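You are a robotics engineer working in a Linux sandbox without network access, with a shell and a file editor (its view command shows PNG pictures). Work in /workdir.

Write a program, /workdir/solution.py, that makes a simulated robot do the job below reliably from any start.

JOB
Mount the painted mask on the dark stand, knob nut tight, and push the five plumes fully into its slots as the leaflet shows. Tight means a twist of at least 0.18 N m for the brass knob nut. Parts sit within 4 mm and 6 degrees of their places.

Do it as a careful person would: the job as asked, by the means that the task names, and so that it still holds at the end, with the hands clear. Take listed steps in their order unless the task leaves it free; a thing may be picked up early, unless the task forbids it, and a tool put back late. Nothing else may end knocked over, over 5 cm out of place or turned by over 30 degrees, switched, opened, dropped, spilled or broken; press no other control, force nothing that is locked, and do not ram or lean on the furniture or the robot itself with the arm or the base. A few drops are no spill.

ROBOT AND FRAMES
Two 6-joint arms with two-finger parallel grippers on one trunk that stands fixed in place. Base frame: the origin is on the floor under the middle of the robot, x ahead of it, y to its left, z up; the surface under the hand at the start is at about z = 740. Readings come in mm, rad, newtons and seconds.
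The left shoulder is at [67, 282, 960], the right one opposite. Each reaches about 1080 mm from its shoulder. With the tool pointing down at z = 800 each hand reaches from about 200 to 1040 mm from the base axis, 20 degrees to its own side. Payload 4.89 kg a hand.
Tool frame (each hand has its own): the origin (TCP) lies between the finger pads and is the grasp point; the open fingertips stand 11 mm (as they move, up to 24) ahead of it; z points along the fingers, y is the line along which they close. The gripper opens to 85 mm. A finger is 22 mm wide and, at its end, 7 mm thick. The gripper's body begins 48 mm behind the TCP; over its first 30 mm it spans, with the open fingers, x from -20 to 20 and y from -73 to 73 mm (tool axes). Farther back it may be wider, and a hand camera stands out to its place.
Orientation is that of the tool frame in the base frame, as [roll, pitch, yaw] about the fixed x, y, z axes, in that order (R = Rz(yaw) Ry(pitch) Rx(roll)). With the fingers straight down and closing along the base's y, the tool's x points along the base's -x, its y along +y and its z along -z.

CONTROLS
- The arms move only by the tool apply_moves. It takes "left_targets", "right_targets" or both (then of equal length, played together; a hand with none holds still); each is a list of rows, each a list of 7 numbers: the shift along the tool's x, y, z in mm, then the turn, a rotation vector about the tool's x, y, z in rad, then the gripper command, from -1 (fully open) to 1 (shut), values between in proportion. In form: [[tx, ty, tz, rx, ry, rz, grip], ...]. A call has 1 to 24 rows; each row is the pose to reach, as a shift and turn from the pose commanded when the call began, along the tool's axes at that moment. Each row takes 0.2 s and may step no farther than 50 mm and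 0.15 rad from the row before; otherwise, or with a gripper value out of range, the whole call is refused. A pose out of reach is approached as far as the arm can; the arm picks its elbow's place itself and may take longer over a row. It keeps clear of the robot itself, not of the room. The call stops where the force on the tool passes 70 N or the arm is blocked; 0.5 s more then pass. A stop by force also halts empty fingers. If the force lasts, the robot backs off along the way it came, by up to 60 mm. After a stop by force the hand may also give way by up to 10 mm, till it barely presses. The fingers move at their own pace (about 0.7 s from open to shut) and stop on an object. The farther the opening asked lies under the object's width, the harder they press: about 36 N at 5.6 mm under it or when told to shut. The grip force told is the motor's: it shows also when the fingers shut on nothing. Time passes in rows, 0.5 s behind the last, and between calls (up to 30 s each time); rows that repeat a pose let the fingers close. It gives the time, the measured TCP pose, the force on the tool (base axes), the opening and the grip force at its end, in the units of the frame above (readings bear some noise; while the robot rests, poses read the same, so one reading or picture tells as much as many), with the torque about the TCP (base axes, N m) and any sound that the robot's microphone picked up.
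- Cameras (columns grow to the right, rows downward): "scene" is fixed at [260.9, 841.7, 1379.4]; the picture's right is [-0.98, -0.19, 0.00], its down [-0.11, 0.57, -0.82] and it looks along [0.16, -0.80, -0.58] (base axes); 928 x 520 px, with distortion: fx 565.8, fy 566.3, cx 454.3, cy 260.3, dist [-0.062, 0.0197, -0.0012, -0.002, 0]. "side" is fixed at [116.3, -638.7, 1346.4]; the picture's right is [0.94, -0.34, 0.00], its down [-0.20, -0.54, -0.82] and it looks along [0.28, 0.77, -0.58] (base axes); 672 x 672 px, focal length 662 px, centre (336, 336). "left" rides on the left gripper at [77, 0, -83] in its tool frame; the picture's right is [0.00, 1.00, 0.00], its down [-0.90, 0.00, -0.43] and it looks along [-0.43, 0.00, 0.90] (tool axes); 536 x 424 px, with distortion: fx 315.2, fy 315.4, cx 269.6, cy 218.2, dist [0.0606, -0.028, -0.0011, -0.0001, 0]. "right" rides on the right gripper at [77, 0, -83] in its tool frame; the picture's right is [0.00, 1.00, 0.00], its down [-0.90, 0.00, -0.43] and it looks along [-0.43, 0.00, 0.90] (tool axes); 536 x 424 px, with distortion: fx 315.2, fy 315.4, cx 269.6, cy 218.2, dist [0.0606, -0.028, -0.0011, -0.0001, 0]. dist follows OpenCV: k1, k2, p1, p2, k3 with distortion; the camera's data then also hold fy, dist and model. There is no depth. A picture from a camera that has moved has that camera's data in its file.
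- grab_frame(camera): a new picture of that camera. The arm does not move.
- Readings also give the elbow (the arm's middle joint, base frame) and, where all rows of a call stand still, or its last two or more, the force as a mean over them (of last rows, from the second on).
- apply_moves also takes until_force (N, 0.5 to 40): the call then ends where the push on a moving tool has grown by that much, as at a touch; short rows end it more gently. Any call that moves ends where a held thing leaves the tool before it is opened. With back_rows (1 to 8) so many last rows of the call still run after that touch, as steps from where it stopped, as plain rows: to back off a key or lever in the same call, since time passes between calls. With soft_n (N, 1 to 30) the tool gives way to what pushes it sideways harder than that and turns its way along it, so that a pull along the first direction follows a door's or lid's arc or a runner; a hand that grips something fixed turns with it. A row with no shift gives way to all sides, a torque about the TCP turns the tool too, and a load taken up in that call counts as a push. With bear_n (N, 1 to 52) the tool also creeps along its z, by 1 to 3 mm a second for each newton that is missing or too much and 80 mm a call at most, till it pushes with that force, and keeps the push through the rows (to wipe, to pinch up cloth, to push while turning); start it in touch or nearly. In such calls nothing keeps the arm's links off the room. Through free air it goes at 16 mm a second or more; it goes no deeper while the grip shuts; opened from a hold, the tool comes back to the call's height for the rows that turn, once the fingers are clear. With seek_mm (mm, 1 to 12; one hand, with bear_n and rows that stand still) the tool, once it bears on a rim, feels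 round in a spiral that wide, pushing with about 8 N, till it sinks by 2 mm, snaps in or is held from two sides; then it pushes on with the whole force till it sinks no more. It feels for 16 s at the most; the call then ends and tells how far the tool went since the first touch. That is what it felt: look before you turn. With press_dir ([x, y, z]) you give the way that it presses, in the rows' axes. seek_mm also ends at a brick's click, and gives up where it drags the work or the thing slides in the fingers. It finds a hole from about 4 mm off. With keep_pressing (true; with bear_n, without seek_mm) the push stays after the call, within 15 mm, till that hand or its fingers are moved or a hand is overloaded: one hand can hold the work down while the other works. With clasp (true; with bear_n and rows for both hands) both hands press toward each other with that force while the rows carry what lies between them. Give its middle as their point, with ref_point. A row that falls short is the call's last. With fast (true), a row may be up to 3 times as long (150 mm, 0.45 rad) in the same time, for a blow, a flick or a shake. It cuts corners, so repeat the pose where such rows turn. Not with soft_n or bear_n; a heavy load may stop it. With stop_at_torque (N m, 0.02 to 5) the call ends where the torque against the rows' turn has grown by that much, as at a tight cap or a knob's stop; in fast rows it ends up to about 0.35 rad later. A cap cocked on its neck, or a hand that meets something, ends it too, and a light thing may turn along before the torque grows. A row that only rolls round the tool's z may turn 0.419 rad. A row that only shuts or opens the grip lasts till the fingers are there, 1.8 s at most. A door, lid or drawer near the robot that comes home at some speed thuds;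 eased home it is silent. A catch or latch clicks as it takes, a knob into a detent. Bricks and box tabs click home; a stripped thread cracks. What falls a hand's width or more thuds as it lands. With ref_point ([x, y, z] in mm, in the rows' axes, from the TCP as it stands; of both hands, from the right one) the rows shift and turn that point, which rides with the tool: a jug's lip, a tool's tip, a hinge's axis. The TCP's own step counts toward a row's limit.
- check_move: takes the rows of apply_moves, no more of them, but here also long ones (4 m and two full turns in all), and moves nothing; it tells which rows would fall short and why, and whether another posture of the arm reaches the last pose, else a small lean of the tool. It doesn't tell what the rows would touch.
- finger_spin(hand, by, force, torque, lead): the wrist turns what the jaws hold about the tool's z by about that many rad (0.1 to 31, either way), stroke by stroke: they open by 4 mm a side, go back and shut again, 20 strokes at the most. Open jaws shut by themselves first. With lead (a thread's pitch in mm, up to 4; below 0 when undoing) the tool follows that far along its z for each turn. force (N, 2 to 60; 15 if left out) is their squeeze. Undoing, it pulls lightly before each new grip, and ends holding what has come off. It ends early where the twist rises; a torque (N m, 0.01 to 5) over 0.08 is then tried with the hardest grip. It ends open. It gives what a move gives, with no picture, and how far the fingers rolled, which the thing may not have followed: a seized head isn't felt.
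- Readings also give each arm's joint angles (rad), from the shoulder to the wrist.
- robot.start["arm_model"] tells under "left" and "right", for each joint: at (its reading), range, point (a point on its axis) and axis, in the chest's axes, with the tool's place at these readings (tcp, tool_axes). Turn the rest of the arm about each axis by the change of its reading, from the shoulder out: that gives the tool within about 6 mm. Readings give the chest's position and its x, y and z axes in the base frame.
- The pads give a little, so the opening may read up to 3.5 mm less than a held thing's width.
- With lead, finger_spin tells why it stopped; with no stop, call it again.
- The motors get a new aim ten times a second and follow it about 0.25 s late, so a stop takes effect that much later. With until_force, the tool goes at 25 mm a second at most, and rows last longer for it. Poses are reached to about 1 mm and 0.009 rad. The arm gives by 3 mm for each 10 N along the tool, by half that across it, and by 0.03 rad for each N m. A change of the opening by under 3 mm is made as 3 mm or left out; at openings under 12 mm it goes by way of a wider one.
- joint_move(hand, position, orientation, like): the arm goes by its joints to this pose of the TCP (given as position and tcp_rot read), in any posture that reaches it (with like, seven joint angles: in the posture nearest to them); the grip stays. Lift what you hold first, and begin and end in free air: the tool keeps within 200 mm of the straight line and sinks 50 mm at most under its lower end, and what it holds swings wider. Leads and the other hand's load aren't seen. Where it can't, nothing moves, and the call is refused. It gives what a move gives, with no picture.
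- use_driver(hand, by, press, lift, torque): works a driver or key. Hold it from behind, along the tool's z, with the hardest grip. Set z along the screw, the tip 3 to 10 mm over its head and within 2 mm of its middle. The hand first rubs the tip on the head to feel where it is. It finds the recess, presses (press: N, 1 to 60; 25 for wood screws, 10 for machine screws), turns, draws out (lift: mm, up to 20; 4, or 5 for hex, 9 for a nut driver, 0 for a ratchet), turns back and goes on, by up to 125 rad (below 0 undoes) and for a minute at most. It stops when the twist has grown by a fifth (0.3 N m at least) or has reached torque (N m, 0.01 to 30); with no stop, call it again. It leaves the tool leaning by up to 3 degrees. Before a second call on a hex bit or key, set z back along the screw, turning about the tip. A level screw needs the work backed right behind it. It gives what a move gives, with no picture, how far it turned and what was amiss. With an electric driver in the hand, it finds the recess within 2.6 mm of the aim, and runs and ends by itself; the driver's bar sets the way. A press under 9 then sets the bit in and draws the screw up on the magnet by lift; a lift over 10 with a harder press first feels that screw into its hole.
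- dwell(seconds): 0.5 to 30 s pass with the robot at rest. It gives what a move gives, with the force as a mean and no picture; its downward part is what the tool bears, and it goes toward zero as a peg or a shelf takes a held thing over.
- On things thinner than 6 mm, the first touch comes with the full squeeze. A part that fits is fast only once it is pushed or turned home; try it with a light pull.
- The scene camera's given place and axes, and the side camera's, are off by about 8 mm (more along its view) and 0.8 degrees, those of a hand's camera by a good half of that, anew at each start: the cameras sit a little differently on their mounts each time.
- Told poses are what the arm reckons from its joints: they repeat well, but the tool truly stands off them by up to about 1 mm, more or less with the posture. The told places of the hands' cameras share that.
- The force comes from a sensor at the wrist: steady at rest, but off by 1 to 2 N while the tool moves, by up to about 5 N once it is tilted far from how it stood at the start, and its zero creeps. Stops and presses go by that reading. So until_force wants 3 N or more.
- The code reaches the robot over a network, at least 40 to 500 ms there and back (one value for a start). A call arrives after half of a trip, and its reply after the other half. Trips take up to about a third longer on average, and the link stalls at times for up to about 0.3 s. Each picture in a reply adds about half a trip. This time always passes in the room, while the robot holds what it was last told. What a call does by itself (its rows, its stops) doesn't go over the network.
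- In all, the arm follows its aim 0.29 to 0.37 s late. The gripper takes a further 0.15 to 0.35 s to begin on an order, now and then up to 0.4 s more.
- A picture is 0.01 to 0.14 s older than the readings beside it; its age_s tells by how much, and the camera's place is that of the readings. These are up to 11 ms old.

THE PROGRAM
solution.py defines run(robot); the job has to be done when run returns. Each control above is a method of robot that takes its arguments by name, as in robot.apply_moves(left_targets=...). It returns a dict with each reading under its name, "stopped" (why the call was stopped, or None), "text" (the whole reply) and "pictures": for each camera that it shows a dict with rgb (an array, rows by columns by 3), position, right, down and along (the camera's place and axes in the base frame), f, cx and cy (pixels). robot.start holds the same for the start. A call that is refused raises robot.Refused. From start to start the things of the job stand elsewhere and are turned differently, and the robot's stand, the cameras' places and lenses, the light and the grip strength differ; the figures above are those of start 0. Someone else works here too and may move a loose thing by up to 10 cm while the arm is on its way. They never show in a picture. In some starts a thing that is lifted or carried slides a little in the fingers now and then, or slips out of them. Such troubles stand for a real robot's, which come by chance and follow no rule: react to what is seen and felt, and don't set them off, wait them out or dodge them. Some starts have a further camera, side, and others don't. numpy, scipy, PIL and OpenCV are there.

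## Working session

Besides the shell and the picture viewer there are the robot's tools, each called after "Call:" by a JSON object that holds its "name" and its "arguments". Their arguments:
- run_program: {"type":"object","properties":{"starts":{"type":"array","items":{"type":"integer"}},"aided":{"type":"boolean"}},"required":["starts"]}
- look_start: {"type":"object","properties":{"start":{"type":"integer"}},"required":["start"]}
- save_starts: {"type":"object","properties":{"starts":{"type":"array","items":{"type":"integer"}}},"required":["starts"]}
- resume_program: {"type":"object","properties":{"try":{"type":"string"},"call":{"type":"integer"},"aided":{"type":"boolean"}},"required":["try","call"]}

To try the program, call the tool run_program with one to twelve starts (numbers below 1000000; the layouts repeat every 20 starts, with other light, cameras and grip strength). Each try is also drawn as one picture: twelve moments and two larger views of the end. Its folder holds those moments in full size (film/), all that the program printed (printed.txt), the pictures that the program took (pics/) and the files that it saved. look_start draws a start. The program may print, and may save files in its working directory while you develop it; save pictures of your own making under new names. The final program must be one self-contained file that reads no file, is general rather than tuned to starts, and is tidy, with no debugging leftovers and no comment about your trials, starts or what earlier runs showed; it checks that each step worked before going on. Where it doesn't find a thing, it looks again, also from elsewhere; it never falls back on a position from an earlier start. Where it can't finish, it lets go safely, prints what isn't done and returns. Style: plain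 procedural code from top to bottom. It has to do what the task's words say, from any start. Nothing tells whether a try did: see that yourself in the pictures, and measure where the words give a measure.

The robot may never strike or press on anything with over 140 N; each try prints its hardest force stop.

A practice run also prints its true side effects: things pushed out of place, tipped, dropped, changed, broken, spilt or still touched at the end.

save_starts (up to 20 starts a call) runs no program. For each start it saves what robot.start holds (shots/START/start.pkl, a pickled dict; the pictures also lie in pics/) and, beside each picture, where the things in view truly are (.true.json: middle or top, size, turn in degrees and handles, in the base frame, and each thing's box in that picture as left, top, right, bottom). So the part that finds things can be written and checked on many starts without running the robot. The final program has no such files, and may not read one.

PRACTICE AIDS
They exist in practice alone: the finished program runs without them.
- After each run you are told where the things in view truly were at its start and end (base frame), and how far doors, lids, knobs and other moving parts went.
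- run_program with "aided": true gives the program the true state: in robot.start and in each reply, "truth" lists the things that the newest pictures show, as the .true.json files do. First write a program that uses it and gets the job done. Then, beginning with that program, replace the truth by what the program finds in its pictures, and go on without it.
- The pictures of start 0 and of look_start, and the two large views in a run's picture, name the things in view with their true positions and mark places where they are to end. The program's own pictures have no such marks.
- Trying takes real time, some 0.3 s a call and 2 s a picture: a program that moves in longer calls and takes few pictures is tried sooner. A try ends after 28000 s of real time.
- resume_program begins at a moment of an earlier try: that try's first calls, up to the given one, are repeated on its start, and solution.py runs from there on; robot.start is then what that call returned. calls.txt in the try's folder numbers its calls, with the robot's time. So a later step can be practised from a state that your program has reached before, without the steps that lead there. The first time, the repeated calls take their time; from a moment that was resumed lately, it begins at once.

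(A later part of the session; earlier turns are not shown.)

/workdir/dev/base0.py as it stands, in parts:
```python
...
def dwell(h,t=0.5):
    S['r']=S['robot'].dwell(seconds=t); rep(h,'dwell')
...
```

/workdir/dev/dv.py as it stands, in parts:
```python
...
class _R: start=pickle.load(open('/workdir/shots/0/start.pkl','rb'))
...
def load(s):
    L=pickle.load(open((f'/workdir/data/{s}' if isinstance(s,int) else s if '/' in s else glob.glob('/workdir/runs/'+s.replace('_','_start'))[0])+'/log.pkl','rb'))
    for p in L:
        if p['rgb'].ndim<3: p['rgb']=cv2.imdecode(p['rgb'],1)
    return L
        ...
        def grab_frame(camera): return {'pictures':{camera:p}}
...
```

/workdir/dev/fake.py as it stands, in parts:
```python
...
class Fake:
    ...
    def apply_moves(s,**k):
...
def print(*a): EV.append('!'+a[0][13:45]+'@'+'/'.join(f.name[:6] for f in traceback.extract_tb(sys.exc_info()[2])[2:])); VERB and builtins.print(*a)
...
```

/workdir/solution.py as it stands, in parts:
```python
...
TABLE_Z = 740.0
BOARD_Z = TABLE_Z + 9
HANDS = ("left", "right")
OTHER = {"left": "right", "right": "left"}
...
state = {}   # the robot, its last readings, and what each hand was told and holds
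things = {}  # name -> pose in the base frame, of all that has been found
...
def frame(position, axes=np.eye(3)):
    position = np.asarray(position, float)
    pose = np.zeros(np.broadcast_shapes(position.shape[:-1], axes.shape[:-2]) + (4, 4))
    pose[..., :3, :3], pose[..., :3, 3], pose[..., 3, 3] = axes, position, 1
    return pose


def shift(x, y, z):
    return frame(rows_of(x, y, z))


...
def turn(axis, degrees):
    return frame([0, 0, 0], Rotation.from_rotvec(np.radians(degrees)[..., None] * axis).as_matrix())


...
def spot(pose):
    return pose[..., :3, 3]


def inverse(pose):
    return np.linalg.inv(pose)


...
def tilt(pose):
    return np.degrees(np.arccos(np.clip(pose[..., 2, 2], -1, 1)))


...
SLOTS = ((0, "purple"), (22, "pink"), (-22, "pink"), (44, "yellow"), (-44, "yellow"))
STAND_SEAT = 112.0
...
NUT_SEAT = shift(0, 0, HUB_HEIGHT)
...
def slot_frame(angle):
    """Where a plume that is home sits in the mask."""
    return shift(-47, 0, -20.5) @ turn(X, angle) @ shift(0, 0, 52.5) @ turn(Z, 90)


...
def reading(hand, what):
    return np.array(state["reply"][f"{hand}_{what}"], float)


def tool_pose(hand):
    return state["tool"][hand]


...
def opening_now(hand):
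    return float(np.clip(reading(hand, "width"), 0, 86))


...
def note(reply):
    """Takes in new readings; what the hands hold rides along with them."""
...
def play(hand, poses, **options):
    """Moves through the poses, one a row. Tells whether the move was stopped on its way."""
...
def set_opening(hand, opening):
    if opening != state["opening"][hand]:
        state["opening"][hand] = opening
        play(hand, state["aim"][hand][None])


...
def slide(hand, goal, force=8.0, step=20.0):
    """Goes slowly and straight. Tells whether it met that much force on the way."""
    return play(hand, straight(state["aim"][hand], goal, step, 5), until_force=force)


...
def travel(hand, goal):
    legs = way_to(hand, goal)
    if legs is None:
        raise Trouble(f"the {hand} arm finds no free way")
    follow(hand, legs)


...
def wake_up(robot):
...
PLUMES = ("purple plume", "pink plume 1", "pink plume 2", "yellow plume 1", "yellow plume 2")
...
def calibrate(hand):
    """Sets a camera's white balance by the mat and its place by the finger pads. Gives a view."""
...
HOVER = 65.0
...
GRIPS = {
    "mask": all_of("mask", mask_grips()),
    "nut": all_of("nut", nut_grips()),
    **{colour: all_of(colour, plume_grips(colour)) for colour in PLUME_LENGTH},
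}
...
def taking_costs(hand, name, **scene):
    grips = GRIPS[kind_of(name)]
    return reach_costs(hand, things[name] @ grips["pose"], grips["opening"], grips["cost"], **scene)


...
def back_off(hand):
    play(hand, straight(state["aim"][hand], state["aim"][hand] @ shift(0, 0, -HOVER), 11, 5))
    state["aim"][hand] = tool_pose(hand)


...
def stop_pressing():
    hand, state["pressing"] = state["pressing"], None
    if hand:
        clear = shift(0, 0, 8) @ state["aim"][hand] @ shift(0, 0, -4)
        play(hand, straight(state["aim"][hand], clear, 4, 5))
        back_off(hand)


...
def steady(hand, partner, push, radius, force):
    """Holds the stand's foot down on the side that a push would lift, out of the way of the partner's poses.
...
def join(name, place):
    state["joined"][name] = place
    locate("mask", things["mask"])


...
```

```bash
cd /workdir && python3 - <<'E'
import pickle
s=pickle.load(open('shots/1/start.pkl','rb'))
import json,numpy as np
m=json.loads(json.dumps(s['arm_model'],default=lambda a:np.asarray(a).tolist()))
src=open('data/solution_028.py').read()+f'''

def run(robot):
    robot.start.setdefault("arm_model", {m!r})
    wake_up(robot)
    for h in HANDS:
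        state["opening"][h] = round(opening_now(h))
    things["board"] = shift(497, 137, BOARD_Z) @ turn(Z, 2)
    things["leaflet"] = shift(707, 230, TABLE_Z) @ turn(Z, -5)
    things["holder"] = shift(497, -118, BOARD_Z) @ turn(Z, 2)
    things["rest"] = shift(516, 372, BOARD_Z) @ turn(Z, 2)
    things["mask"] = shift(483, 131, BOARD_Z + STAND_SEAT) @ turn(Z, -40)
    join("stand", shift(0, 0, -STAND_SEAT)); join("nut", NUT_SEAT)
    for name, (a, _) in zip(PLUMES, SLOTS):
        join(name, slot_frame(a))
    for h in HANDS:
        calibrate(h)
    grips = GRIPS["nut"]
    costs = {{h: taking_costs(h, "nut") for h in HANDS}}
    hand = min(HANDS, key=lambda h: costs[h].min())
    k = costs[hand].argmin()
    goal = things["nut"] @ grips["pose"][k]
    print(hand, costs[hand].min(), tilt(goal))
    travel(hand, goal @ shift(0, 0, -HOVER))
    set_opening(hand, grips["opening"][k])
    steady(OTHER[hand], [tool_pose(hand), goal], -Z, 34, 32)
    print("met", slide(hand, goal, 6))
    def twist():
        note(robot.dwell(seconds=0.5))
        arm = (spot(tool_pose(hand)) - spot(things["nut"])) / 1000
        return (reading(hand, "wrist_torque") + np.cross(arm, reading(hand, "wrist_force")))[2]
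    zero = twist()
    set_opening(hand, 0)
    print("shut", opening_now(hand), twist() - zero)
    axis = frame(spot(things["nut"]))
    for n in range(12):
        play(hand, (axis @ turn(Z, -0.3) @ inverse(axis) @ state["aim"][hand])[None])
        t = twist() - zero
        print(n, round(t, 3))
        if abs(t) > 0.22:
            break
    set_opening(hand, 46)
    back_off(hand)
    stop_pressing()
'''
open('solution.py','w').write(src)
E
```

```text
(no output)
```

Call:
{"name": "resume_program", "arguments": {"try": "028_start141", "call": 517}}

```text
start 141: the program ran to its end; ended at 1326 s after 57 calls; force stops 0; side effects: none; picture: runs/032_start141/film.png
truly, at the start (base frame, mm): dark mask stand middle [482.0, 130.0, 821.0], turned 50.0 degrees; painted festival mask middle [484.0, 371.0, 818.0], turned -88.0 degrees; yellow plume middle [345.0, 84.0, 750.0], turned 61.0 degrees; pink plume middle [577.0, 20.0, 753.0], turned -29.0 degrees; purple plume middle [554.0, 73.0, 753.0], turned -29.0 degrees; pink plume middle [579.0, -127.0, 753.0], turned 151.0 degrees; yellow plume middle [429.0, -141.0, 754.0], turned -31.0 degrees; brass knob nut middle [347.0, 256.0, 758.0], turned 57.0 degrees; plume leaflet middle [807.0, 222.0, 873.0], turned -95.0 degrees; plume holder middle [496.0, -119.0, 762.0], turned -88.0 degrees; pale mask rest middle [500.0, 372.0, 801.0], turned -88.0 degrees; plume project board middle [495.0, 136.0, 744.0], turned -88.0 degrees
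truly, at the end (base frame, mm): dark mask stand middle [484.0, 132.0, 821.0], turned 49.0 degrees; painted festival mask middle [460.0, 152.0, 850.0], turned -131.0 degrees; yellow plume middle [490.0, 209.0, 906.0], turned -130.0 degrees; pink plume middle [472.0, 190.0, 931.0], turned 49.0 degrees; purple plume middle [449.0, 162.0, 944.0], turned 50.0 degrees; pink plume middle [425.0, 135.0, 931.0], turned -132.0 degrees; yellow plume middle [408.0, 115.0, 906.0], turned 48.0 degrees; brass knob nut middle [484.0, 132.0, 890.0], turned 16.0 degrees; plume project board middle [497.0, 137.0, 744.0], turned -88.0 degrees; plume holder middle [497.0, -118.0, 762.0], turned -88.0 degrees; pale mask rest middle [501.0, 372.0, 801.0], turned -88.0 degrees; plume leaflet middle [807.0, 222.0, 873.0], turned -95.0 degrees
left 0.2699451463609299 157.49999999986167
met False
shut 27.6 -0.011219999999999945
0 0.16
1 0.069
2 0.12
3 0.121
4 0.12
5 0.143
6 0.096
7 0.132
8 0.119
9 0.146
10 0.184
11 0.131
```

```bash
cd /workdir && cp solution.py dev/probe_end.py && cp data/solution_028.py solution.py && md5sum solution.py
```

```text
62a062eb002194b39f92dd4d60085850  solution.py
```

```bash
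cd /workdir && sed -e 's/turn(Z, -0.3) @ inverse(axis)/turn(Z, 1.0) @ inverse(axis)/' -e 's/for n in range(12):/for n in range(30):/' -e 's/abs(t) > 0.22/abs(t) > 0.45/' dev/probe_end.py > solution.py && diff dev/probe_end.py solution.py
```

```text
2147,2148c2147,2148
<     for n in range(12):
<         play(hand, (axis @ turn(Z, -0.3) @ inverse(axis) @ state["aim"][hand])[None])
---
>     for n in range(30):
>         play(hand, (axis @ turn(Z, 1.0) @ inverse(axis) @ state["aim"][hand])[None])
2151c2151
<         if abs(t) > 0.22:
---
>         if abs(t) > 0.45:
```

Call:
{"name": "resume_program", "arguments": {"try": "028_start141", "call": 517}}

```text
start 141: the program ran to its end; ended at 1366 s after 93 calls; force stops 0; side effects: none; picture: runs/033_start141/film.png
truly, at the start (base frame, mm): dark mask stand middle [482.0, 130.0, 821.0], turned 50.0 degrees; painted festival mask middle [484.0, 371.0, 818.0], turned -88.0 degrees; yellow plume middle [345.0, 84.0, 750.0], turned 61.0 degrees; pink plume middle [577.0, 20.0, 753.0], turned -29.0 degrees; purple plume middle [554.0, 73.0, 753.0], turned -29.0 degrees; pink plume middle [579.0, -127.0, 753.0], turned 151.0 degrees; yellow plume middle [429.0, -141.0, 754.0], turned -31.0 degrees; brass knob nut middle [347.0, 256.0, 758.0], turned 57.0 degrees; plume leaflet middle [807.0, 222.0, 873.0], turned -95.0 degrees; plume holder middle [496.0, -119.0, 762.0], turned -88.0 degrees; pale mask rest middle [500.0, 372.0, 801.0], turned -88.0 degrees; plume project board middle [495.0, 136.0, 744.0], turned -88.0 degrees
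truly, at the end (base frame, mm): dark mask stand middle [484.0, 132.0, 821.0], turned 51.0 degrees; painted festival mask middle [459.0, 151.0, 850.0], turned -129.0 degrees; yellow plume middle [487.0, 209.0, 906.0], turned -129.0 degrees; pink plume middle [470.0, 189.0, 931.0], turned 51.0 degrees; purple plume middle [447.0, 161.0, 944.0], turned 51.0 degrees; pink plume middle [424.0, 133.0, 931.0], turned -130.0 degrees; yellow plume middle [408.0, 113.0, 906.0], turned 49.0 degrees; brass knob nut middle [484.0, 132.0, 891.0], turned 45.0 degrees; plume project board middle [497.0, 137.0, 744.0], turned -88.0 degrees; plume holder middle [497.0, -118.0, 762.0], turned -88.0 degrees; pale mask rest middle [501.0, 372.0, 801.0], turned -88.0 degrees; plume leaflet middle [807.0, 222.0, 873.0], turned -95.0 degrees
left 0.2699451463609299 157.49999999986167
met False
shut 27.6 -0.028640000000000006
0 -0.2
1 -0.187
2 -0.197
3 -0.177
4 -0.146
5 -0.116
6 -0.135
7 -0.117
8 -0.096
9 -0.101
10 -0.065
11 -0.088
12 -0.103
13 -0.069
14 -0.066
15 -0.057
16 -0.058
17 -0.071
18 -0.049
19 -0.061
20 -0.033
21 -0.051
22 -0.065
23 -0.035
24 -0.084
25 -0.074
26 -0.062
27 -0.057
28 -0.065
29 -0.057
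```

```bash
cd /workdir && sed -e 's/turn(Z, -0.3) @ inverse(axis)/turn(Z, -1.0) @ inverse(axis)/' -e 's/for n in range(12):/for n in range(20):/' -e 's/abs(t) > 0.22/abs(t) > 0.25/' dev/probe_end.py > solution.py
```

```text
(no output)
```

Call:
{"name": "resume_program", "arguments": {"try": "028_start141", "call": 517}}

```text
start 141: the program ran to its end; ended at 1322 s after 53 calls; force stops 0; side effects: none; picture: runs/034_start141/film.png
truly, at the start (base frame, mm): dark mask stand middle [482.0, 130.0, 821.0], turned 50.0 degrees; painted festival mask middle [484.0, 371.0, 818.0], turned -88.0 degrees; yellow plume middle [345.0, 84.0, 750.0], turned 61.0 degrees; pink plume middle [577.0, 20.0, 753.0], turned -29.0 degrees; purple plume middle [554.0, 73.0, 753.0], turned -29.0 degrees; pink plume middle [579.0, -127.0, 753.0], turned 151.0 degrees; yellow plume middle [429.0, -141.0, 754.0], turned -31.0 degrees; brass knob nut middle [347.0, 256.0, 758.0], turned 57.0 degrees; plume leaflet middle [807.0, 222.0, 873.0], turned -95.0 degrees; plume holder middle [496.0, -119.0, 762.0], turned -88.0 degrees; pale mask rest middle [500.0, 372.0, 801.0], turned -88.0 degrees; plume project board middle [495.0, 136.0, 744.0], turned -88.0 degrees
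truly, at the end (base frame, mm): dark mask stand middle [485.0, 130.0, 821.0], turned 48.0 degrees; painted festival mask middle [461.0, 151.0, 850.0], turned -132.0 degrees; yellow plume middle [492.0, 208.0, 906.0], turned -131.0 degrees; pink plume middle [474.0, 188.0, 931.0], turned 48.0 degrees; purple plume middle [450.0, 162.0, 944.0], turned 48.0 degrees; pink plume middle [425.0, 134.0, 931.0], turned -133.0 degrees; yellow plume middle [408.0, 115.0, 906.0], turned 46.0 degrees; brass knob nut middle [485.0, 130.0, 890.0], turned 12.0 degrees; plume project board middle [497.0, 137.0, 744.0], turned -88.0 degrees; plume holder middle [497.0, -118.0, 762.0], turned -88.0 degrees; pale mask rest middle [501.0, 372.0, 801.0], turned -88.0 degrees; plume leaflet middle [807.0, 222.0, 873.0], turned -95.0 degrees
left 0.2699451463609299 157.49999999986167
met False
shut 27.6 -0.013660000000000002
0 0.114
1 0.124
2 0.15
3 0.185
4 0.17
5 0.206
6 0.195
7 0.237
8 0.242
9 0.299
```

```bash
cd /workdir && cp data/solution_028.py solution.py && md5sum solution.py
```

```text
62a062eb002194b39f92dd4d60085850  solution.py
```

```bash
cd /workdir && ls shots/1/pics | head; python3 -c "
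import json,glob
f=sorted(glob.glob('shots/1/pics/*.true.json'))[0]; print(json.dumps(json.load(open(f)))[:900])"; cat dev/spin.sh; bash dev/spin.sh 026 2>&1 | cut -c1-260 | head -60
```

```text
000_left.json
000_left.png
000_left.true.json
000_right.json
000_right.png
000_right.true.json
000_scene.json
000_scene.png
000_scene.true.json
000_side.json
{"time_s": 0.0, "things": [{"name": "dark mask stand", "centre": [482.0, 130.0, 821.0], "size": [124.0, 124.0, 144.0], "yaw": 50.0, "tilt": 0, "foot_top_z": [749.0, 893.0], "box": [36, -3, 158, 61]}, {"name": "painted festival mask", "centre": [484.0, 371.0, 818.0], "size": [190.0, 90.0, 94.0], "yaw": -88.0, "tilt": 1, "foot_top_z": [769.0, 866.0], "box": [224, -2, 461, 45]}, {"name": "yellow plume", "centre": [345.0, 84.0, 750.0], "size": [33.0, 12.0, 114.0], "yaw": 61.0, "tilt": 90, "foot_top_z": [744.0, 756.0]}, {"name": "pink plume", "centre": [577.0, 20.0, 753.0], "size": [33.0, 12.0, 128.0], "yaw": -29.0, "tilt": 93, "foot_top_z": [744.0, 763.0], "box": [-11, 64, 80, 119]}, {"name": "purple plume", "centre": [554.0, 73.0, 753.0], "size": [33.0, 12.0, 140.0], "yaw": -29.0, "tilt": 93, "foot_top_z": [744.0, 763.0], "box": [-4, 33, 124, 102]}, {"name": "pink plume", "centre": [579.0, 
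#!/bin/bash
for d in /workdir/runs/$1*; do echo "== ${d##*/}"; grep -E "\* finger |bear_n=(32|4[0-9]) keep" $d/out.txt | sed -E "s/by=30 force=15 torque=0.[0-9]* lead=1//; s/ +/ /g; s/\* finger//; s/\* apply_//; s/keep_pressing=True//; s/fingers rolled: //; s/strokes: //; s/the twist at the wrist rose to the torque asked for/TIGHT/; s/[],'[]//g; /bear_n/!s/F [-0-9. ]*w/w/; s/^ ?[0-9]+ //" | cut -c1-150 | tr '\n' ';'; echo; done
== 026_start122
c126  right bear_n=32  445.4 142.3 795.1 F -5.2 -6.9 34.1 w 0.0 ;c128  left 417.5 177.9 910.6 w 41.9 18.326 7;c130  left 417.8 179.3 907.2 w 41.9 15.708 6;c132  left 419.2 179.3 911.6 w 41.9 TIGHT 10.455 8;
== 026_start123
c125  right bear_n=32  519.2 143.3 788.0 F -6.9 -7.6 32.8 w 0.0 ;c127  left 495.3 189.0 910.4 w 42.0 18.5 7;c129  left 496.1 189.7 907.6 w 42.0 15.708 6;c131  left 497.7 190.7 910.5 w 42.4 9.442 7;c133  left 496.1 190.3 911.8 w 42.4 TIGHT 6.318 7;
== 026_start124
c159  right bear_n=32  510.6 144.9 788.4 F -7.5 -8.7 31.1 w 0.0 ;c161  left 483.6 187.7 911.8 w 41.5 18.151 7;c163  left 483.3 187.8 909.5 w 41.5 15.708 6;c165  left 484.3 187.7 910.1 w 41.9 TIGHT 3.543 4;
== 026_start126
c159  right bear_n=32  373.1 56.9 788.2 F -3.3 -3.5 33.0 w 0.0 ;c161  left 378.6 107.4 909.4 w 41.6 18.151 7;c163  left 378.7 108.3 908.1 w 41.6 15.708 6;c165  left 378.1 107.4 909.5 w 41.6 TIGHT 3.7 4;
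== 026_start128
c126  right bear_n=32  512.4 127.3 787.4 F -5.7 -7.9 30.4 w 0.0 ;c128  left 482.3 169.4 910.5 w 42.0 18.151 7;c130  left 483.2 170.3 907.7 w 42.0 15.708 6;c132  left 482.6 169.6 910.7 w 42.0 TIGHT 3.491 4;
== 026_start129
c125  right bear_n=32  283.8 115.1 794.7 F -2.5 -9.2 30.2 w 0.0 ;c127  left 289.2 161.4 910.7 w 42.1 18.151 7;c129  left 287.7 162.5 907.6 w 42.1 15.708 6;c131  left 287.7 162.8 909.2 w 42.1 TIGHT 3.526 4;
== 026_start131
c146  right bear_n=32  434.5 113.7 795.2 F -6.4 -9.6 31.5 w 0.0 ;c148  left 405.3 147.1 910.7 w 41.9 19.548 7;c150  left 405.3 147.3 906.9 w 41.9 15.708 6;c152  left 404.3 147.2 911.8 w 42.4 TIGHT 6.178 8;
== 026_start134
c123  right bear_n=32  553.9 9.8 788.2 F -5.9 -6.9 30.2 w 0.0 ;c125  left 530.6 55.9 911.6 w 42.0 18.151 7;c127  left 532.2 56.8 908.5 w 42.0 15.708 6;c129  left 531.1 56.9 911.1 w 42.0 TIGHT 4.643 5;
== 026_start135
c128  right bear_n=32  299.8 104.4 795.4 F -5.9 -9.1 31.6 w 0.0 ;c130  left 287.2 146.7 911.8 w 42.1 18.5 7;c132  left 287.4 147.4 906.9 w 41.8 15.708 6;c134  left 285.4 147.8 908.1 w 42.1 TIGHT 6.301 7;
== 026_start137
c123  right bear_n=32  426.4 9.6 788.1 F -4.3 -1.8 29.9 w 0.0 ;c125  left 404.9 55.3 909.5 w 42.1 18.326 7;c127  left 404.4 55.2 907.8 w 42.1 15.708 6;c129  left 405.4 55.9 909.3 w 42.1 TIGHT 3.752 4;
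== 026_start138
c134  right bear_n=32  315.7 140.3 794.6 F -4.5 -8.2 29.8 w 0.0 ;c136  left 301.2 182.4 911.6 w 42.1 18.151 7;c138  left 300.8 184.0 908.2 w 41.6 15.708 6;c140  left 300.8 185.1 908.4 w 42.1 TIGHT 3.979 4;
== 026_start139
c128  right bear_n=32  711.7 125.4 788.0 F -9.0 -7.5 31.7 w 0.0 ;c130  left 687.9 170.7 910.8 w 42.0 18.5 7;c132  left 687.7 171.0 908.1 w 42.0 15.708 6;c134  left 688.5 171.3 908.9 w 42.0 TIGHT 3.613 4;
```

```bash
cd /workdir && cat > dev/probe_curve.py <<'E'
import numpy as np
PLAN = PLAN_
def run(robot):
    s = robot.start
    hand = max(("left", "right"), key=lambda h: s[h + "_width"])
    def rd(tag):
        t = robot.grab_frame(camera=hand)["truth"]
        t = t["things"] if isinstance(t, dict) else t
        d = {x["name"]: x for x in t}
        r = robot.dwell(seconds=0.5)
        print(tag, "nut", d["brass knob nut"]["yaw"], "stand", d.get("dark mask stand", {}).get("yaw"), "hand %.1f" % np.degrees(r[hand + "_tcp_rot"][2]), "Tz", r[hand + "_wrist_torque"][2])
    rd("open")
    robot.apply_moves(**{hand + "_targets": [[0, 0, 0, 0, 0, 0, 1]] * 6})
    rd("shut")
    for deg in PLAN:
        r = robot.apply_moves(**{hand + "_targets": [[0, 0, 0, 0, 0, float(np.radians(deg)) * k / 4, 1] for k in (1, 2, 3, 4)]})
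        rd("%+d %.2f" % (deg, r[hand + "_wrist_torque"][2]))
    robot.apply_moves(**{hand + "_targets": [[0, 0, 0, 0, 0, 0, -0.1]] * 4})
    rd("open")
E
sed 's/PLAN_/[1]*4+[2]*5+[-2]*4+[-3]*8+[3]*12/' dev/probe_curve.py > solution.py
```

```text
(no output)
```

Call:
{"name": "resume_program", "arguments": {"try": "028_start141", "call": 128, "aided": true}}

```text
start 141: the program ran to its end; ended at 523 s after 107 calls; force stops 0; side effects: pl stand is still touched; picture: runs/035_start141/film.png
truly, at the start (base frame, mm): dark mask stand middle [482.0, 130.0, 821.0], turned 50.0 degrees; painted festival mask middle [484.0, 371.0, 818.0], turned -88.0 degrees; yellow plume middle [345.0, 84.0, 750.0], turned 61.0 degrees; pink plume middle [577.0, 20.0, 753.0], turned -29.0 degrees; purple plume middle [554.0, 73.0, 753.0], turned -29.0 degrees; pink plume middle [579.0, -127.0, 753.0], turned 151.0 degrees; yellow plume middle [429.0, -141.0, 754.0], turned -31.0 degrees; brass knob nut middle [347.0, 256.0, 758.0], turned 57.0 degrees; plume leaflet middle [807.0, 222.0, 873.0], turned -95.0 degrees; plume holder middle [496.0, -119.0, 762.0], turned -88.0 degrees; pale mask rest middle [500.0, 372.0, 801.0], turned -88.0 degrees; plume project board middle [495.0, 136.0, 744.0], turned -88.0 degrees
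truly, at the end (base frame, mm): dark mask stand middle [483.0, 131.0, 821.0], turned 50.0 degrees; painted festival mask middle [459.0, 151.0, 850.0], turned -130.0 degrees; yellow plume middle [347.0, 85.0, 750.0], turned 61.0 degrees; pink plume middle [579.0, 21.0, 753.0], turned -29.0 degrees; purple plume middle [556.0, 74.0, 753.0], turned -29.0 degrees; yellow plume middle [430.0, -140.0, 753.0], turned -31.0 degrees; brass knob nut middle [483.0, 131.0, 890.0], turned 19.0 degrees; plume project board middle [497.0, 137.0, 744.0], turned -88.0 degrees; plume holder middle [498.0, -118.0, 762.0], turned -88.0 degrees; pale mask rest middle [501.0, 373.0, 801.0], turned -88.0 degrees; plume leaflet middle [807.0, 222.0, 873.0], turned -95.0 degrees
open nut 17.0 stand 50.0 hand 162.9 Tz 0.0
shut nut 17.0 stand 50.0 hand 163.0 Tz 0.14
+1 0.24 nut 17.0 stand 50.0 hand 162.0 Tz 0.26
+1 0.21 nut 17.0 stand 50.0 hand 161.0 Tz -0.09
+1 0.26 nut 17.0 stand 50.0 hand 160.1 Tz 0.16
+1 0.25 nut 17.0 stand 50.0 hand 159.1 Tz 0.12
+2 0.27 nut 17.0 stand 50.0 hand 157.2 Tz 0.0
+2 0.27 nut 17.0 stand 50.0 hand 155.3 Tz 0.02
+2 0.30 nut 17.0 stand 50.0 hand 153.3 Tz -0.03
+2 0.26 nut 17.0 stand 50.0 hand 151.2 Tz 0.16
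+2 0.26 nut 17.0 stand 50.0 hand 149.2 Tz 0.11
-2 -0.28 nut 17.0 stand 50.0 hand 150.9 Tz 0.06
-2 -0.22 nut 17.0 stand 50.0 hand 152.8 Tz 0.07
-2 -0.21 nut 17.0 stand 50.0 hand 154.8 Tz -0.02
-2 -0.25 nut 17.0 stand 50.0 hand 156.8 Tz -0.23
-3 -0.29 nut 17.0 stand 50.0 hand 159.8 Tz 0.12
-3 -0.21 nut 17.0 stand 50.0 hand 162.9 Tz 0.07
-3 -0.23 nut 18.0 stand 50.0 hand 165.6 Tz -0.07
-3 -0.19 nut 18.0 stand 50.0 hand 168.9 Tz -0.22
-3 -0.28 nut 18.0 stand 50.0 hand 171.6 Tz -0.19
-3 -0.34 nut 18.0 stand 50.0 hand 174.5 Tz 0.01
-3 -0.28 nut 20.0 stand 50.0 hand 177.6 Tz -0.1
-3 -0.22 nut 23.0 stand 50.0 hand -179.2 Tz -0.18
+3 0.19 nut 23.0 stand 50.0 hand 178.1 Tz 0.09
+3 0.21 nut 23.0 stand 50.0 hand 175.1 Tz 0.07
+3 0.30 nut 22.0 stand 50.0 hand 172.4 Tz 0.17
+3 0.30 nut 20.0 stand 50.0 hand 169.4 Tz 0.3
+3 0.27 nut 20.0 stand 50.0 hand 166.4 Tz 0.11
+3 0.20 nut 20.0 stand 50.0 hand 163.0 Tz -0.01
+3 0.22 nut 19.0 stand 50.0 hand 159.9 Tz -0.05
+3 0.25 nut 19.0 stand 50.0 hand 157.3 Tz 0.21
+3 0.27 nut 19.0 stand 50.0 hand 154.4 Tz 0.17
+3 0.22 nut 19.0 stand 50.0 hand 151.2 Tz -0.04
+3 0.24 nut 19.0 stand 50.0 hand 148.3 Tz 0.15
+3 0.28 nut 19.0 stand 50.0 hand 145.3 Tz 0.19
open nut 19.0 stand 50.0 hand 144.8 Tz 0.01
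```

```bash
cd /workdir && cp data/solution_028.py solution.py && md5sum solution.py
```

```text
62a062eb002194b39f92dd4d60085850  solution.py
```

```bash
cd /workdir && cat > dev/probe_hold.py <<'E'
import numpy as np
def run(robot):
    s = robot.start
    print("spin:", s["stopped"], s["fingers rolled"], s["strokes"])
    hand = max(("left", "right"), key=lambda h: s[h + "_width"])
    def rel():
        t = robot.grab_frame(camera=hand)["truth"]
        d = {x["name"]: x for x in (t["things"] if isinstance(t, dict) else t)}
        return d["brass knob nut"]["yaw"] - d["dark mask stand"]["yaw"]
    a0, z = rel(), robot.dwell(seconds=0.5)[hand + "_wrist_torque"][2]
    r = robot.apply_moves(**{hand + "_targets": [[0, 0, 0, 0, 0, 0, 1]] * 6})
    print("grip", r[hand + "_gripper_force"], "zero", z)
    for deg in (2, -2):
        out = []
        for _ in range(7):
            r = robot.apply_moves(**{hand + "_targets": [[0, 0, 0, 0, 0, float(np.radians(deg)) * k / 4, 1] for k in (1, 2, 3, 4)]})
            out.append("%.2f/%d" % (r[hand + "_wrist_torque"][2] - z, (rel() - a0 + 180) % 360 - 180))
        print(*out)
E
cp dev/probe_hold.py solution.py
```

```text
(no output)
```

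Call:
{"name": "resume_program", "arguments": {"try": "028_start147", "call": 131, "aided": true}}

```text
start 147: the program ran to its end; ended at 513 s after 31 calls; force stops 0; side effects: pl knob is still touched; pl stand is still touched; picture: runs/036_start147/film.png
truly, at the start (base frame, mm): dark mask stand middle [429.0, 60.0, 821.0], turned -92.0 degrees; painted festival mask middle [399.0, 296.0, 818.0], turned -92.0 degrees; yellow plume middle [322.0, 36.0, 754.0], turned 45.0 degrees; pink plume middle [299.0, -232.0, 753.0], turned 36.0 degrees; purple plume middle [378.0, -404.0, 744.0], turned 58.0 degrees; pink plume middle [336.0, -16.0, 753.0], turned -114.0 degrees; yellow plume middle [245.0, -21.0, 752.0], turned -129.0 degrees; brass knob nut middle [340.0, 373.0, 758.0], turned -8.0 degrees; plume leaflet middle [714.0, 108.0, 873.0], turned -86.0 degrees; pale mask rest middle [414.0, 296.0, 801.0], turned -92.0 degrees; plume project board middle [394.0, 61.0, 744.0], turned -92.0 degrees; plume holder middle [377.0, -193.0, 762.0], turned -92.0 degrees
truly, at the end (base frame, mm): dark mask stand middle [430.0, 62.0, 821.0], turned -91.0 degrees; painted festival mask middle [398.0, 63.0, 850.0], turned -92.0 degrees; yellow plume middle [323.0, 37.0, 753.0], turned 45.0 degrees; pink plume middle [300.0, -232.0, 753.0], turned 36.0 degrees; purple plume middle [378.0, -404.0, 744.0], turned 58.0 degrees; pink plume middle [337.0, -15.0, 753.0], turned -114.0 degrees; yellow plume middle [245.0, -20.0, 752.0], turned -129.0 degrees; brass knob nut middle [430.0, 62.0, 890.0], turned 1.0 degrees; plume project board middle [394.0, 62.0, 744.0], turned -92.0 degrees; plume holder middle [377.0, -192.0, 762.0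], turned -92.0 degrees; plume leaflet middle [714.0, 108.0, 873.0], turned -86.0 degrees; pale mask rest middle [415.0, 297.0, 801.0], turned -92.0 degrees
spin: the twist at the wrist rose to the torque asked for 5.882 8
grip 26.1 zero 0.0
0.22/0 0.22/0 0.14/0 0.15/0 0.17/0 0.16/0 0.14/-1
-0.20/0 -0.21/0 -0.20/0 -0.24/0 -0.22/0 -0.21/0 -0.09/0
```

Call:
{"name": "resume_program", "arguments": {"try": "028_start140", "call": 164, "aided": true}}

```text
start 140: the program ran to its end; ended at 535 s after 31 calls; force stops 0; side effects: pl knob is still touched; pl stand is still touched; picture: runs/037_start140/film.png
truly, at the start (base frame, mm): dark mask stand middle [439.0, 160.0, 821.0], turned -90.0 degrees; painted festival mask middle [402.0, 395.0, 818.0], turned -90.0 degrees; yellow plume middle [291.0, 66.0, 754.0], turned -4.0 degrees; pink plume middle [308.0, -277.0, 744.0], turned 93.0 degrees; purple plume middle [339.0, 63.0, 753.0], turned -84.0 degrees; pink plume middle [326.0, 141.0, 753.0], turned -123.0 degrees; yellow plume middle [343.0, -134.0, 754.0], turned -3.0 degrees; brass knob nut middle [359.0, 261.0, 758.0], turned -2.0 degrees; plume holder middle [395.0, -95.0, 762.0], turned -90.0 degrees; pale mask rest middle [417.0, 395.0, 801.0], turned -90.0 degrees; plume leaflet middle [727.0, 164.0, 873.0], turned -92.0 degrees
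truly, at the end (base frame, mm): dark mask stand middle [496.0, 83.0, 821.0], turned -89.0 degrees; painted festival mask middle [464.0, 84.0, 850.0], turned -91.0 degrees; yellow plume middle [291.0, 67.0, 754.0], turned -4.0 degrees; pink plume middle [308.0, -277.0, 744.0], turned 93.0 degrees; purple plume middle [339.0, 63.0, 753.0], turned -84.0 degrees; pink plume middle [326.0, 142.0, 753.0], turned -123.0 degrees; yellow plume middle [343.0, -133.0, 753.0], turned -3.0 degrees; brass knob nut middle [496.0, 83.0, 890.0], turned 7.0 degrees; plume project board middle [405.0, 161.0, 744.0], turned -90.0 degrees; plume holder middle [396.0, -94.0, 762.0], turned -90.0 degrees; plume leaflet middle [727.0, 164.0, 873.0], turned -92.0 degrees; pale mask rest middle [417.0, 395.0, 801.0], turned -90.0 degrees
spin: the twist at the wrist rose to the torque asked for 5.515 5
grip 28.4 zero 0.02
0.16/0 0.16/-1 0.17/-1 0.19/-1 0.19/-1 0.15/-1 0.21/-1
-0.27/-1 -0.27/-1 -0.26/-1 -0.26/0 -0.27/0 -0.26/-1 -0.19/-1
```

Call:
{"name": "resume_program", "arguments": {"try": "028_start144", "call": 134, "aided": true}}

```text
start 144: the program ran to its end; ended at 483 s after 31 calls; force stops 0; side effects: pl knob is still touched; pl stand is still touched; picture: runs/038_start144/film.png
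truly, at the start (base frame, mm): dark mask stand middle [484.0, 185.0, 821.0], turned -88.0 degrees; painted festival mask middle [438.0, 419.0, 818.0], turned -88.0 degrees; yellow plume middle [345.0, 156.0, 754.0], turned -6.0 degrees; pink plume middle [397.0, 77.0, 753.0], turned -74.0 degrees; purple plume middle [320.0, 54.0, 753.0], turned -122.0 degrees; pink plume middle [345.0, 137.0, 754.0], turned -75.0 degrees; yellow plume middle [403.0, -271.0, 745.0], turned 30.0 degrees; brass knob nut middle [315.0, 320.0, 758.0], turned 148.0 degrees; pale mask rest middle [454.0, 419.0, 801.0], turned -88.0 degrees; plume holder middle [448.0, -71.0, 762.0], turned -88.0 degrees; plume leaflet middle [765.0, 96.0, 873.0], turned -88.0 degrees
truly, at the end (base frame, mm): dark mask stand middle [484.0, 187.0, 821.0], turned -86.0 degrees; painted festival mask middle [452.0, 186.0, 850.0], turned -88.0 degrees; yellow plume middle [345.0, 157.0, 754.0], turned -6.0 degrees; pink plume middle [397.0, 77.0, 753.0], turned -74.0 degrees; purple plume middle [321.0, 55.0, 752.0], turned -122.0 degrees; pink plume middle [346.0, 138.0, 754.0], turned -75.0 degrees; yellow plume middle [403.0, -271.0, 745.0], turned 30.0 degrees; brass knob nut middle [484.0, 187.0, 890.0], turned -111.0 degrees; plume project board middle [449.0, 185.0, 744.0], turned -88.0 degrees; plume holder middle [449.0, -70.0, 762.0], turned -88.0 degrees; plume leaflet middle [765.0, 96.0, 873.0], turned -88.0 degrees; pale mask rest middle [454.0, 420.0, 801.0], turned -88.0 degrees
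spin: the twist at the wrist rose to the torque asked for 3.508 4
grip 39.3 zero -0.03
0.20/0 0.19/0 0.13/0 0.20/0 0.23/0 0.27/0 0.25/0
-0.15/0 -0.12/0 -0.22/0 -0.23/0 -0.22/1 -0.25/1 -0.14/1
```

Call:
{"name": "resume_program", "arguments": {"try": "028_start151", "call": 133, "aided": true}}

```text
start 151: the program ran to its end; ended at 491 s after 31 calls; force stops 0; side effects: pl knob is still touched; pl stand is still touched; picture: runs/039_start151/film.png
truly, at the start (base frame, mm): dark mask stand middle [403.0, 147.0, 821.0], turned 168.0 degrees; painted festival mask middle [462.0, 332.0, 818.0], turned -91.0 degrees; yellow plume middle [342.0, 78.0, 757.0], turned -97.0 degrees; pink plume middle [401.0, -19.0, 753.0], turned -179.0 degrees; purple plume middle [351.0, 13.0, 753.0], turned -29.0 degrees; pink plume middle [389.0, -237.0, 753.0], turned -4.0 degrees; yellow plume middle [358.0, -97.0, 754.0], turned -138.0 degrees; brass knob nut middle [324.0, 256.0, 758.0], turned 89.0 degrees; pale mask rest middle [478.0, 332.0, 801.0], turned -91.0 degrees; plume holder middle [444.0, -157.0, 762.0], turned -91.0 degrees; plume project board middle [459.0, 97.0, 744.0], turned -91.0 degrees; plume leaflet middle [785.0, 101.0, 873.0], turned -93.0 degrees
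truly, at the end (base frame, mm): dark mask stand middle [404.0, 148.0, 821.0], turned 169.0 degrees; painted festival mask middle [373.0, 155.0, 850.0], turned -103.0 degrees; yellow plume middle [342.0, 79.0, 757.0], turned -97.0 degrees; pink plume middle [401.0, -18.0, 753.0], turned -179.0 degrees; purple plume middle [351.0, 13.0, 753.0], turned -29.0 degrees; pink plume middle [390.0, -236.0, 753.0], turned -4.0 degrees; yellow plume middle [358.0, -97.0, 753.0], turned -138.0 degrees; brass knob nut middle [404.0, 148.0, 890.0], turned 86.0 degrees; plume project board middle [460.0, 98.0, 744.0], turned -91.0 degrees; pale mask rest middle [478.0, 333.0, 801.0], turned -91.0 degrees; plume holder middle [444.0, -157.0, 762.0], turned -91.0 degrees; plume leaflet middle [785.0, 101.0, 873.0], turned -93.0 degrees
spin: the twist at the wrist rose to the torque asked for 3.508 5
grip 41.1 zero -0.01
0.26/0 0.33/0 0.34/0 0.29/0 0.30/0 0.22/0 0.22/0
-0.22/0 -0.20/0 -0.23/0 -0.24/0 -0.10/0 -0.25/0 -0.21/0
```

```bash
cd /workdir && cp data/solution_028.py solution.py && md5sum solution.py
```

```text
62a062eb002194b39f92dd4d60085850  solution.py
```

```bash
cd /workdir && md5sum solution.py data/solution_028.py && ls runs | tail -4 && cp dev/probe_hold.py solution.py
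```

```text
62a062eb002194b39f92dd4d60085850  solution.py
62a062eb002194b39f92dd4d60085850  data/solution_028.py
036_start147
037_start140
038_start144
039_start151
```

Call:
{"name": "resume_program", "arguments": {"try": "028_start149", "call": 135, "aided": true}}

```text
start 149: the program ran to its end; ended at 490 s after 31 calls; force stops 0; side effects: pl stand is still touched; pl knob is still touched; picture: runs/040_start149/film.png
truly, at the start (base frame, mm): dark mask stand middle [289.0, 160.0, 821.0], turned -68.0 degrees; painted festival mask middle [386.0, 400.0, 818.0], turned -91.0 degrees; yellow plume middle [317.0, -191.0, 753.0], turned 1.0 degrees; pink plume middle [316.0, -72.0, 754.0], turned -168.0 degrees; purple plume middle [501.0, -266.0, 744.0], turned 90.0 degrees; pink plume middle [404.0, 125.0, 753.0], turned -24.0 degrees; yellow plume middle [303.0, -95.0, 754.0], turned -180.0 degrees; brass knob nut middle [291.0, 441.0, 758.0], turned -16.0 degrees; plume leaflet middle [690.0, 85.0, 873.0], turned -90.0 degrees; plume project board middle [384.0, 165.0, 744.0], turned -91.0 degrees; plume holder middle [371.0, -90.0, 762.0], turned -91.0 degrees; purple ribbon reel middle [415.0, -600.0, 748.0], turned -90.0 degrees
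truly, at the end (base frame, mm): dark mask stand middle [287.0, 163.0, 821.0], turned -64.0 degrees; painted festival mask middle [273.0, 192.0, 850.0], turned -154.0 degrees; yellow plume middle [318.0, -190.0, 753.0], turned 1.0 degrees; pink plume middle [317.0, -71.0, 754.0], turned -169.0 degrees; purple plume middle [501.0, -266.0, 744.0], turned 90.0 degrees; pink plume middle [405.0, 126.0, 753.0], turned -24.0 degrees; yellow plume middle [304.0, -94.0, 754.0], turned -180.0 degrees; brass knob nut middle [287.0, 163.0, 890.0], turned 21.0 degrees; plume project board middle [385.0, 165.0, 744.0], turned -91.0 degrees; plume holder middle [371.0, -90.0, 762.0], turned -91.0 degrees; pale mask rest middle [403.0, 400.0, 801.0], turned -91.0 degrees; plume leaflet middle [690.0, 85.0, 873.0], turned -90.0 degrees
spin: the twist at the wrist rose to the torque asked for 4.067 4
grip 26.5 zero 0.01
0.31/-1 0.11/-2 0.02/-1 -0.01/-1 -0.03/-1 0.04/-1 0.14/-2
-0.05/-1 -0.27/-1 -0.29/-1 -0.23/1 -0.16/3 -0.04/5 -0.03/7
```

Call:
{"name": "resume_program", "arguments": {"try": "028_start155", "call": 135, "aided": true}}

```text
start 155: the program ran to its end; ended at 522 s after 31 calls; force stops 0; side effects: pl stand is still touched; pl knob is still touched; picture: runs/041_start155/film.png
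truly, at the start (base frame, mm): dark mask stand middle [286.0, 146.0, 821.0], turned 75.0 degrees; painted festival mask middle [403.0, 375.0, 818.0], turned -90.0 degrees; yellow plume middle [356.0, -322.0, 745.0], turned -37.0 degrees; pink plume middle [368.0, -66.0, 776.0], turned 123.0 degrees; purple plume middle [295.0, -212.0, 753.0], turned 2.0 degrees; pink plume middle [336.0, -220.0, 753.0], turned -168.0 degrees; yellow plume middle [355.0, -257.0, 765.0], turned -52.0 degrees; brass knob nut middle [439.0, 163.0, 758.0], turned -97.0 degrees; plume leaflet middle [731.0, 84.0, 873.0], turned -89.0 degrees; purple ribbon reel middle [415.0, -600.0, 748.0], turned -90.0 degrees; plume project board middle [405.0, 140.0, 744.0], turned -90.0 degrees; plume holder middle [395.0, -115.0, 762.0], turned -90.0 degrees; blue gem packet middle [320.0, -595.0, 748.0], turned -84.0 degrees
truly, at the end (base frame, mm): dark mask stand middle [287.0, 148.0, 821.0], turned 75.0 degrees; painted festival mask middle [257.0, 157.0, 850.0], turned -105.0 degrees; yellow plume middle [356.0, -322.0, 745.0], turned -37.0 degrees; pink plume middle [368.0, -64.0, 776.0], turned 123.0 degrees; purple plume middle [296.0, -211.0, 753.0], turned 2.0 degrees; pink plume middle [337.0, -218.0, 753.0], turned -169.0 degrees; yellow plume middle [355.0, -256.0, 765.0], turned -53.0 degrees; brass knob nut middle [287.0, 148.0, 890.0], turned -108.0 degrees; plume project board middle [406.0, 142.0, 744.0], turned -90.0 degrees; plume holder middle [396.0, -113.0, 762.0], turned -90.0 degrees; pale mask rest middle [420.0, 377.0, 801.0], turned -90.0 degrees; plume leaflet middle [731.0, 84.0, 873.0], turned -89.0 degrees
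spin: the twist at the wrist rose to the torque asked for 3.7 4
grip 27.8 zero -0.02
0.17/0 0.13/0 0.18/0 0.10/-1 0.22/-1 0.19/-1 0.14/-1
-0.09/-1 -0.15/-1 -0.15/-1 -0.16/-1 -0.10/0 -0.09/0 -0.09/0
```

Call:
{"name": "resume_program", "arguments": {"try": "028_start157", "call": 138, "aided": true}}

```text
start 157: the program ran to its end; ended at 449 s after 31 calls; force stops 0; side effects: pl knob is still touched; pl stand is still touched; picture: runs/042_start157/film.png
truly, at the start (base frame, mm): dark mask stand middle [402.0, 54.0, 821.0], turned 57.0 degrees; painted festival mask middle [408.0, 317.0, 818.0], turned -91.0 degrees; yellow plume middle [399.0, -303.0, 769.0], turned 6.0 degrees; pink plume middle [299.0, -223.0, 753.0], turned -164.0 degrees; purple plume middle [299.0, -124.0, 763.0], turned -43.0 degrees; pink plume middle [289.0, -73.0, 753.0], turned -61.0 degrees; yellow plume middle [229.0, 4.0, 748.0], turned -168.0 degrees; brass knob nut middle [255.0, 132.0, 758.0], turned 133.0 degrees; plume leaflet middle [731.0, 134.0, 873.0], turned -97.0 degrees; pale mask rest middle [423.0, 317.0, 801.0], turned -91.0 degrees; plume project board middle [404.0, 82.0, 744.0], turned -91.0 degrees; plume holder middle [389.0, -172.0, 762.0], turned -91.0 degrees; purple ribbon reel middle [415.0, -650.0, 748.0], turned -90.0 degrees
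truly, at the end (base frame, mm): dark mask stand middle [404.0, 55.0, 821.0], turned 57.0 degrees; painted festival mask middle [377.0, 73.0, 850.0], turned -124.0 degrees; yellow plume middle [400.0, -303.0, 769.0], turned 6.0 degrees; pink plume middle [300.0, -223.0, 753.0], turned -164.0 degrees; purple plume middle [300.0, -124.0, 763.0], turned -43.0 degrees; pink plume middle [290.0, -73.0, 753.0], turned -61.0 degrees; yellow plume middle [230.0, 5.0, 748.0], turned -167.0 degrees; brass knob nut middle [404.0, 55.0, 890.0], turned 108.0 degrees; plume project board middle [405.0, 83.0, 744.0], turned -91.0 degrees; plume holder middle [390.0, -172.0, 762.0], turned -91.0 degrees; pale mask rest middle [424.0, 317.0, 801.0], turned -91.0 degrees; plume leaflet middle [731.0, 134.0, 873.0], turned -97.0 degrees
spin: the twist at the wrist rose to the torque asked for 3.648 4
grip 36.5 zero -0.01
0.31/0 0.35/0 0.28/0 0.39/-1 0.26/-1 0.24/-1 0.22/-2
-0.29/-1 -0.21/-1 -0.23/-1 -0.14/-1 -0.19/-1 -0.19/-1 -0.24/-1
```

Call:
{"name": "resume_program", "arguments": {"try": "028_start158", "call": 126, "aided": true}}

```text
start 158: the program ran to its end; ended at 475 s after 31 calls; force stops 0; side effects: pl stand is still touched; pl knob is still touched; picture: runs/043_start158/film.png
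truly, at the start (base frame, mm): dark mask stand middle [300.0, 182.0, 821.0], turned -35.0 degrees; painted festival mask middle [399.0, 430.0, 818.0], turned -91.0 degrees; yellow plume middle [403.0, 290.0, 754.0], turned 0.0 degrees; pink plume middle [436.0, 66.0, 753.0], turned -178.0 degrees; purple plume middle [500.0, -144.0, 753.0], turned 97.0 degrees; pink plume middle [348.0, 113.0, 753.0], turned -35.0 degrees; yellow plume middle [256.0, 25.0, 753.0], turned -65.0 degrees; brass knob nut middle [248.0, 365.0, 758.0], turned -17.0 degrees; plume leaflet middle [711.0, 119.0, 873.0], turned -96.0 degrees; plume holder middle [384.0, -60.0, 762.0], turned -91.0 degrees; pale mask rest middle [414.0, 430.0, 801.0], turned -91.0 degrees; plume project board middle [397.0, 195.0, 744.0], turned -91.0 degrees
truly, at the end (base frame, mm): dark mask stand middle [301.0, 185.0, 821.0], turned -34.0 degrees; painted festival mask middle [275.0, 203.0, 850.0], turned -125.0 degrees; yellow plume middle [403.0, 291.0, 753.0], turned 0.0 degrees; pink plume middle [436.0, 67.0, 753.0], turned -178.0 degrees; purple plume middle [501.0, -143.0, 753.0], turned 97.0 degrees; pink plume middle [349.0, 115.0, 753.0], turned -35.0 degrees; yellow plume middle [257.0, 26.0, 753.0], turned -65.0 degrees; brass knob nut middle [301.0, 185.0, 890.0], turned 43.0 degrees; plume project board middle [398.0, 196.0, 744.0], turned -91.0 degrees; plume holder middle [385.0, -59.0, 762.0], turned -91.0 degrees; pale mask rest middle [416.0, 431.0, 801.0], turned -91.0 degrees; plume leaflet middle [711.0, 119.0, 873.0], turned -96.0 degrees
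spin: the twist at the wrist rose to the torque asked for 4.241 4
grip 26.9 zero 0.0
0.18/0 0.17/0 0.19/0 0.18/0 0.20/0 0.04/0 0.03/0
-0.04/0 0.00/0 0.04/0 0.00/0 -0.15/0 -0.10/0 -0.13/0
```

Call:
{"name": "resume_program", "arguments": {"try": "028_start159", "call": 196, "aided": true}}

```text
start 159: the program ran to its end; ended at 642 s after 31 calls; force stops 0; side effects: pl knob is still touched; pl stand is still touched; picture: runs/044_start159/film.png
truly, at the start (base frame, mm): dark mask stand middle [687.0, 169.0, 821.0], turned -91.0 degrees; painted festival mask middle [655.0, 404.0, 818.0], turned -91.0 degrees; yellow plume middle [546.0, -221.0, 751.0], turned -22.0 degrees; pink plume middle [508.0, 65.0, 753.0], turned 164.0 degrees; purple plume middle [558.0, 97.0, 753.0], turned -166.0 degrees; pink plume middle [589.0, -50.0, 763.0], turned 93.0 degrees; yellow plume middle [532.0, 175.0, 754.0], turned -41.0 degrees; brass knob nut middle [594.0, 175.0, 758.0], turned 70.0 degrees; plume holder middle [637.0, -85.0, 762.0], turned -91.0 degrees; pale mask rest middle [670.0, 404.0, 801.0], turned -91.0 degrees; plume project board middle [652.0, 169.0, 744.0], turned -91.0 degrees; plume leaflet middle [954.0, 213.0, 873.0], turned -89.0 degrees
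truly, at the end (base frame, mm): dark mask stand middle [688.0, 171.0, 821.0], turned -91.0 degrees; painted festival mask middle [656.0, 172.0, 850.0], turned -92.0 degrees; yellow plume middle [547.0, -221.0, 751.0], turned -22.0 degrees; pink plume middle [508.0, 66.0, 753.0], turned 164.0 degrees; purple plume middle [559.0, 98.0, 753.0], turned -166.0 degrees; pink plume middle [589.0, -49.0, 763.0], turned 93.0 degrees; yellow plume middle [532.0, 176.0, 753.0], turned -41.0 degrees; brass knob nut middle [688.0, 171.0, 890.0], turned 4.0 degrees; plume project board middle [652.0, 171.0, 744.0], turned -91.0 degrees; plume holder middle [637.0, -84.0, 762.0], turned -91.0 degrees; plume leaflet middle [954.0, 213.0, 873.0], turned -89.0 degrees; pale mask rest middle [671.0, 404.0, 801.0], turned -91.0 degrees
spin: the twist at the wrist rose to the torque asked for 3.246 4
grip 30.6 zero 0.01
0.24/0 0.31/0 0.38/0 0.24/-1 0.25/-1 0.22/-1 0.22/-1
-0.25/-1 -0.26/-1 -0.22/0 -0.03/0 -0.13/0 -0.19/0 -0.25/0
```

```bash
cd /workdir && cp data/solution_028.py solution.py && md5sum solution.py
```

```text
62a062eb002194b39f92dd4d60085850  solution.py
```

```bash
cd /workdir && cat > dev/probe_trace.py <<'E'
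import numpy as np
def run(robot):
    s = robot.start
    hand = max(("left", "right"), key=lambda h: s[h + "_width"])
    def ang():
        t = robot.grab_frame(camera=hand)["truth"]
        d = {x["name"]: x for x in (t["things"] if isinstance(t, dict) else t)}
        return d["brass knob nut"]["yaw"] - d["dark mask stand"]["yaw"]
    def roll(deg, n=4, grip=1):
        return robot.apply_moves(**{hand + "_targets": [[0, 0, 0, 0, 0, float(np.radians(deg)) * (k + 1) / n, grip] for k in range(n)]})
    a0 = ang()
    rel = lambda: (ang() - a0 + 180) % 360 - 180
    roll(0, 6)
    out, total = [], 0
    for _ in range(10):
        roll(-12, 2); total += 12
        out.append(rel())
        if out[-1] >= 22:
            break
    print("undone", out)
    roll(0, 5, -0.1); roll(total, 12, -0.1)
    z = robot.dwell(seconds=0.5)[hand + "_wrist_torque"][2]
    roll(0, 6)
    out = []
    for _ in range(30):
        r = roll(1.5)
        out.append("%d:%.2f" % (rel(), r[hand + "_wrist_torque"][2] - z))
    print(*out)
E
cp dev/probe_trace.py solution.py
```

```text
(no output)
```

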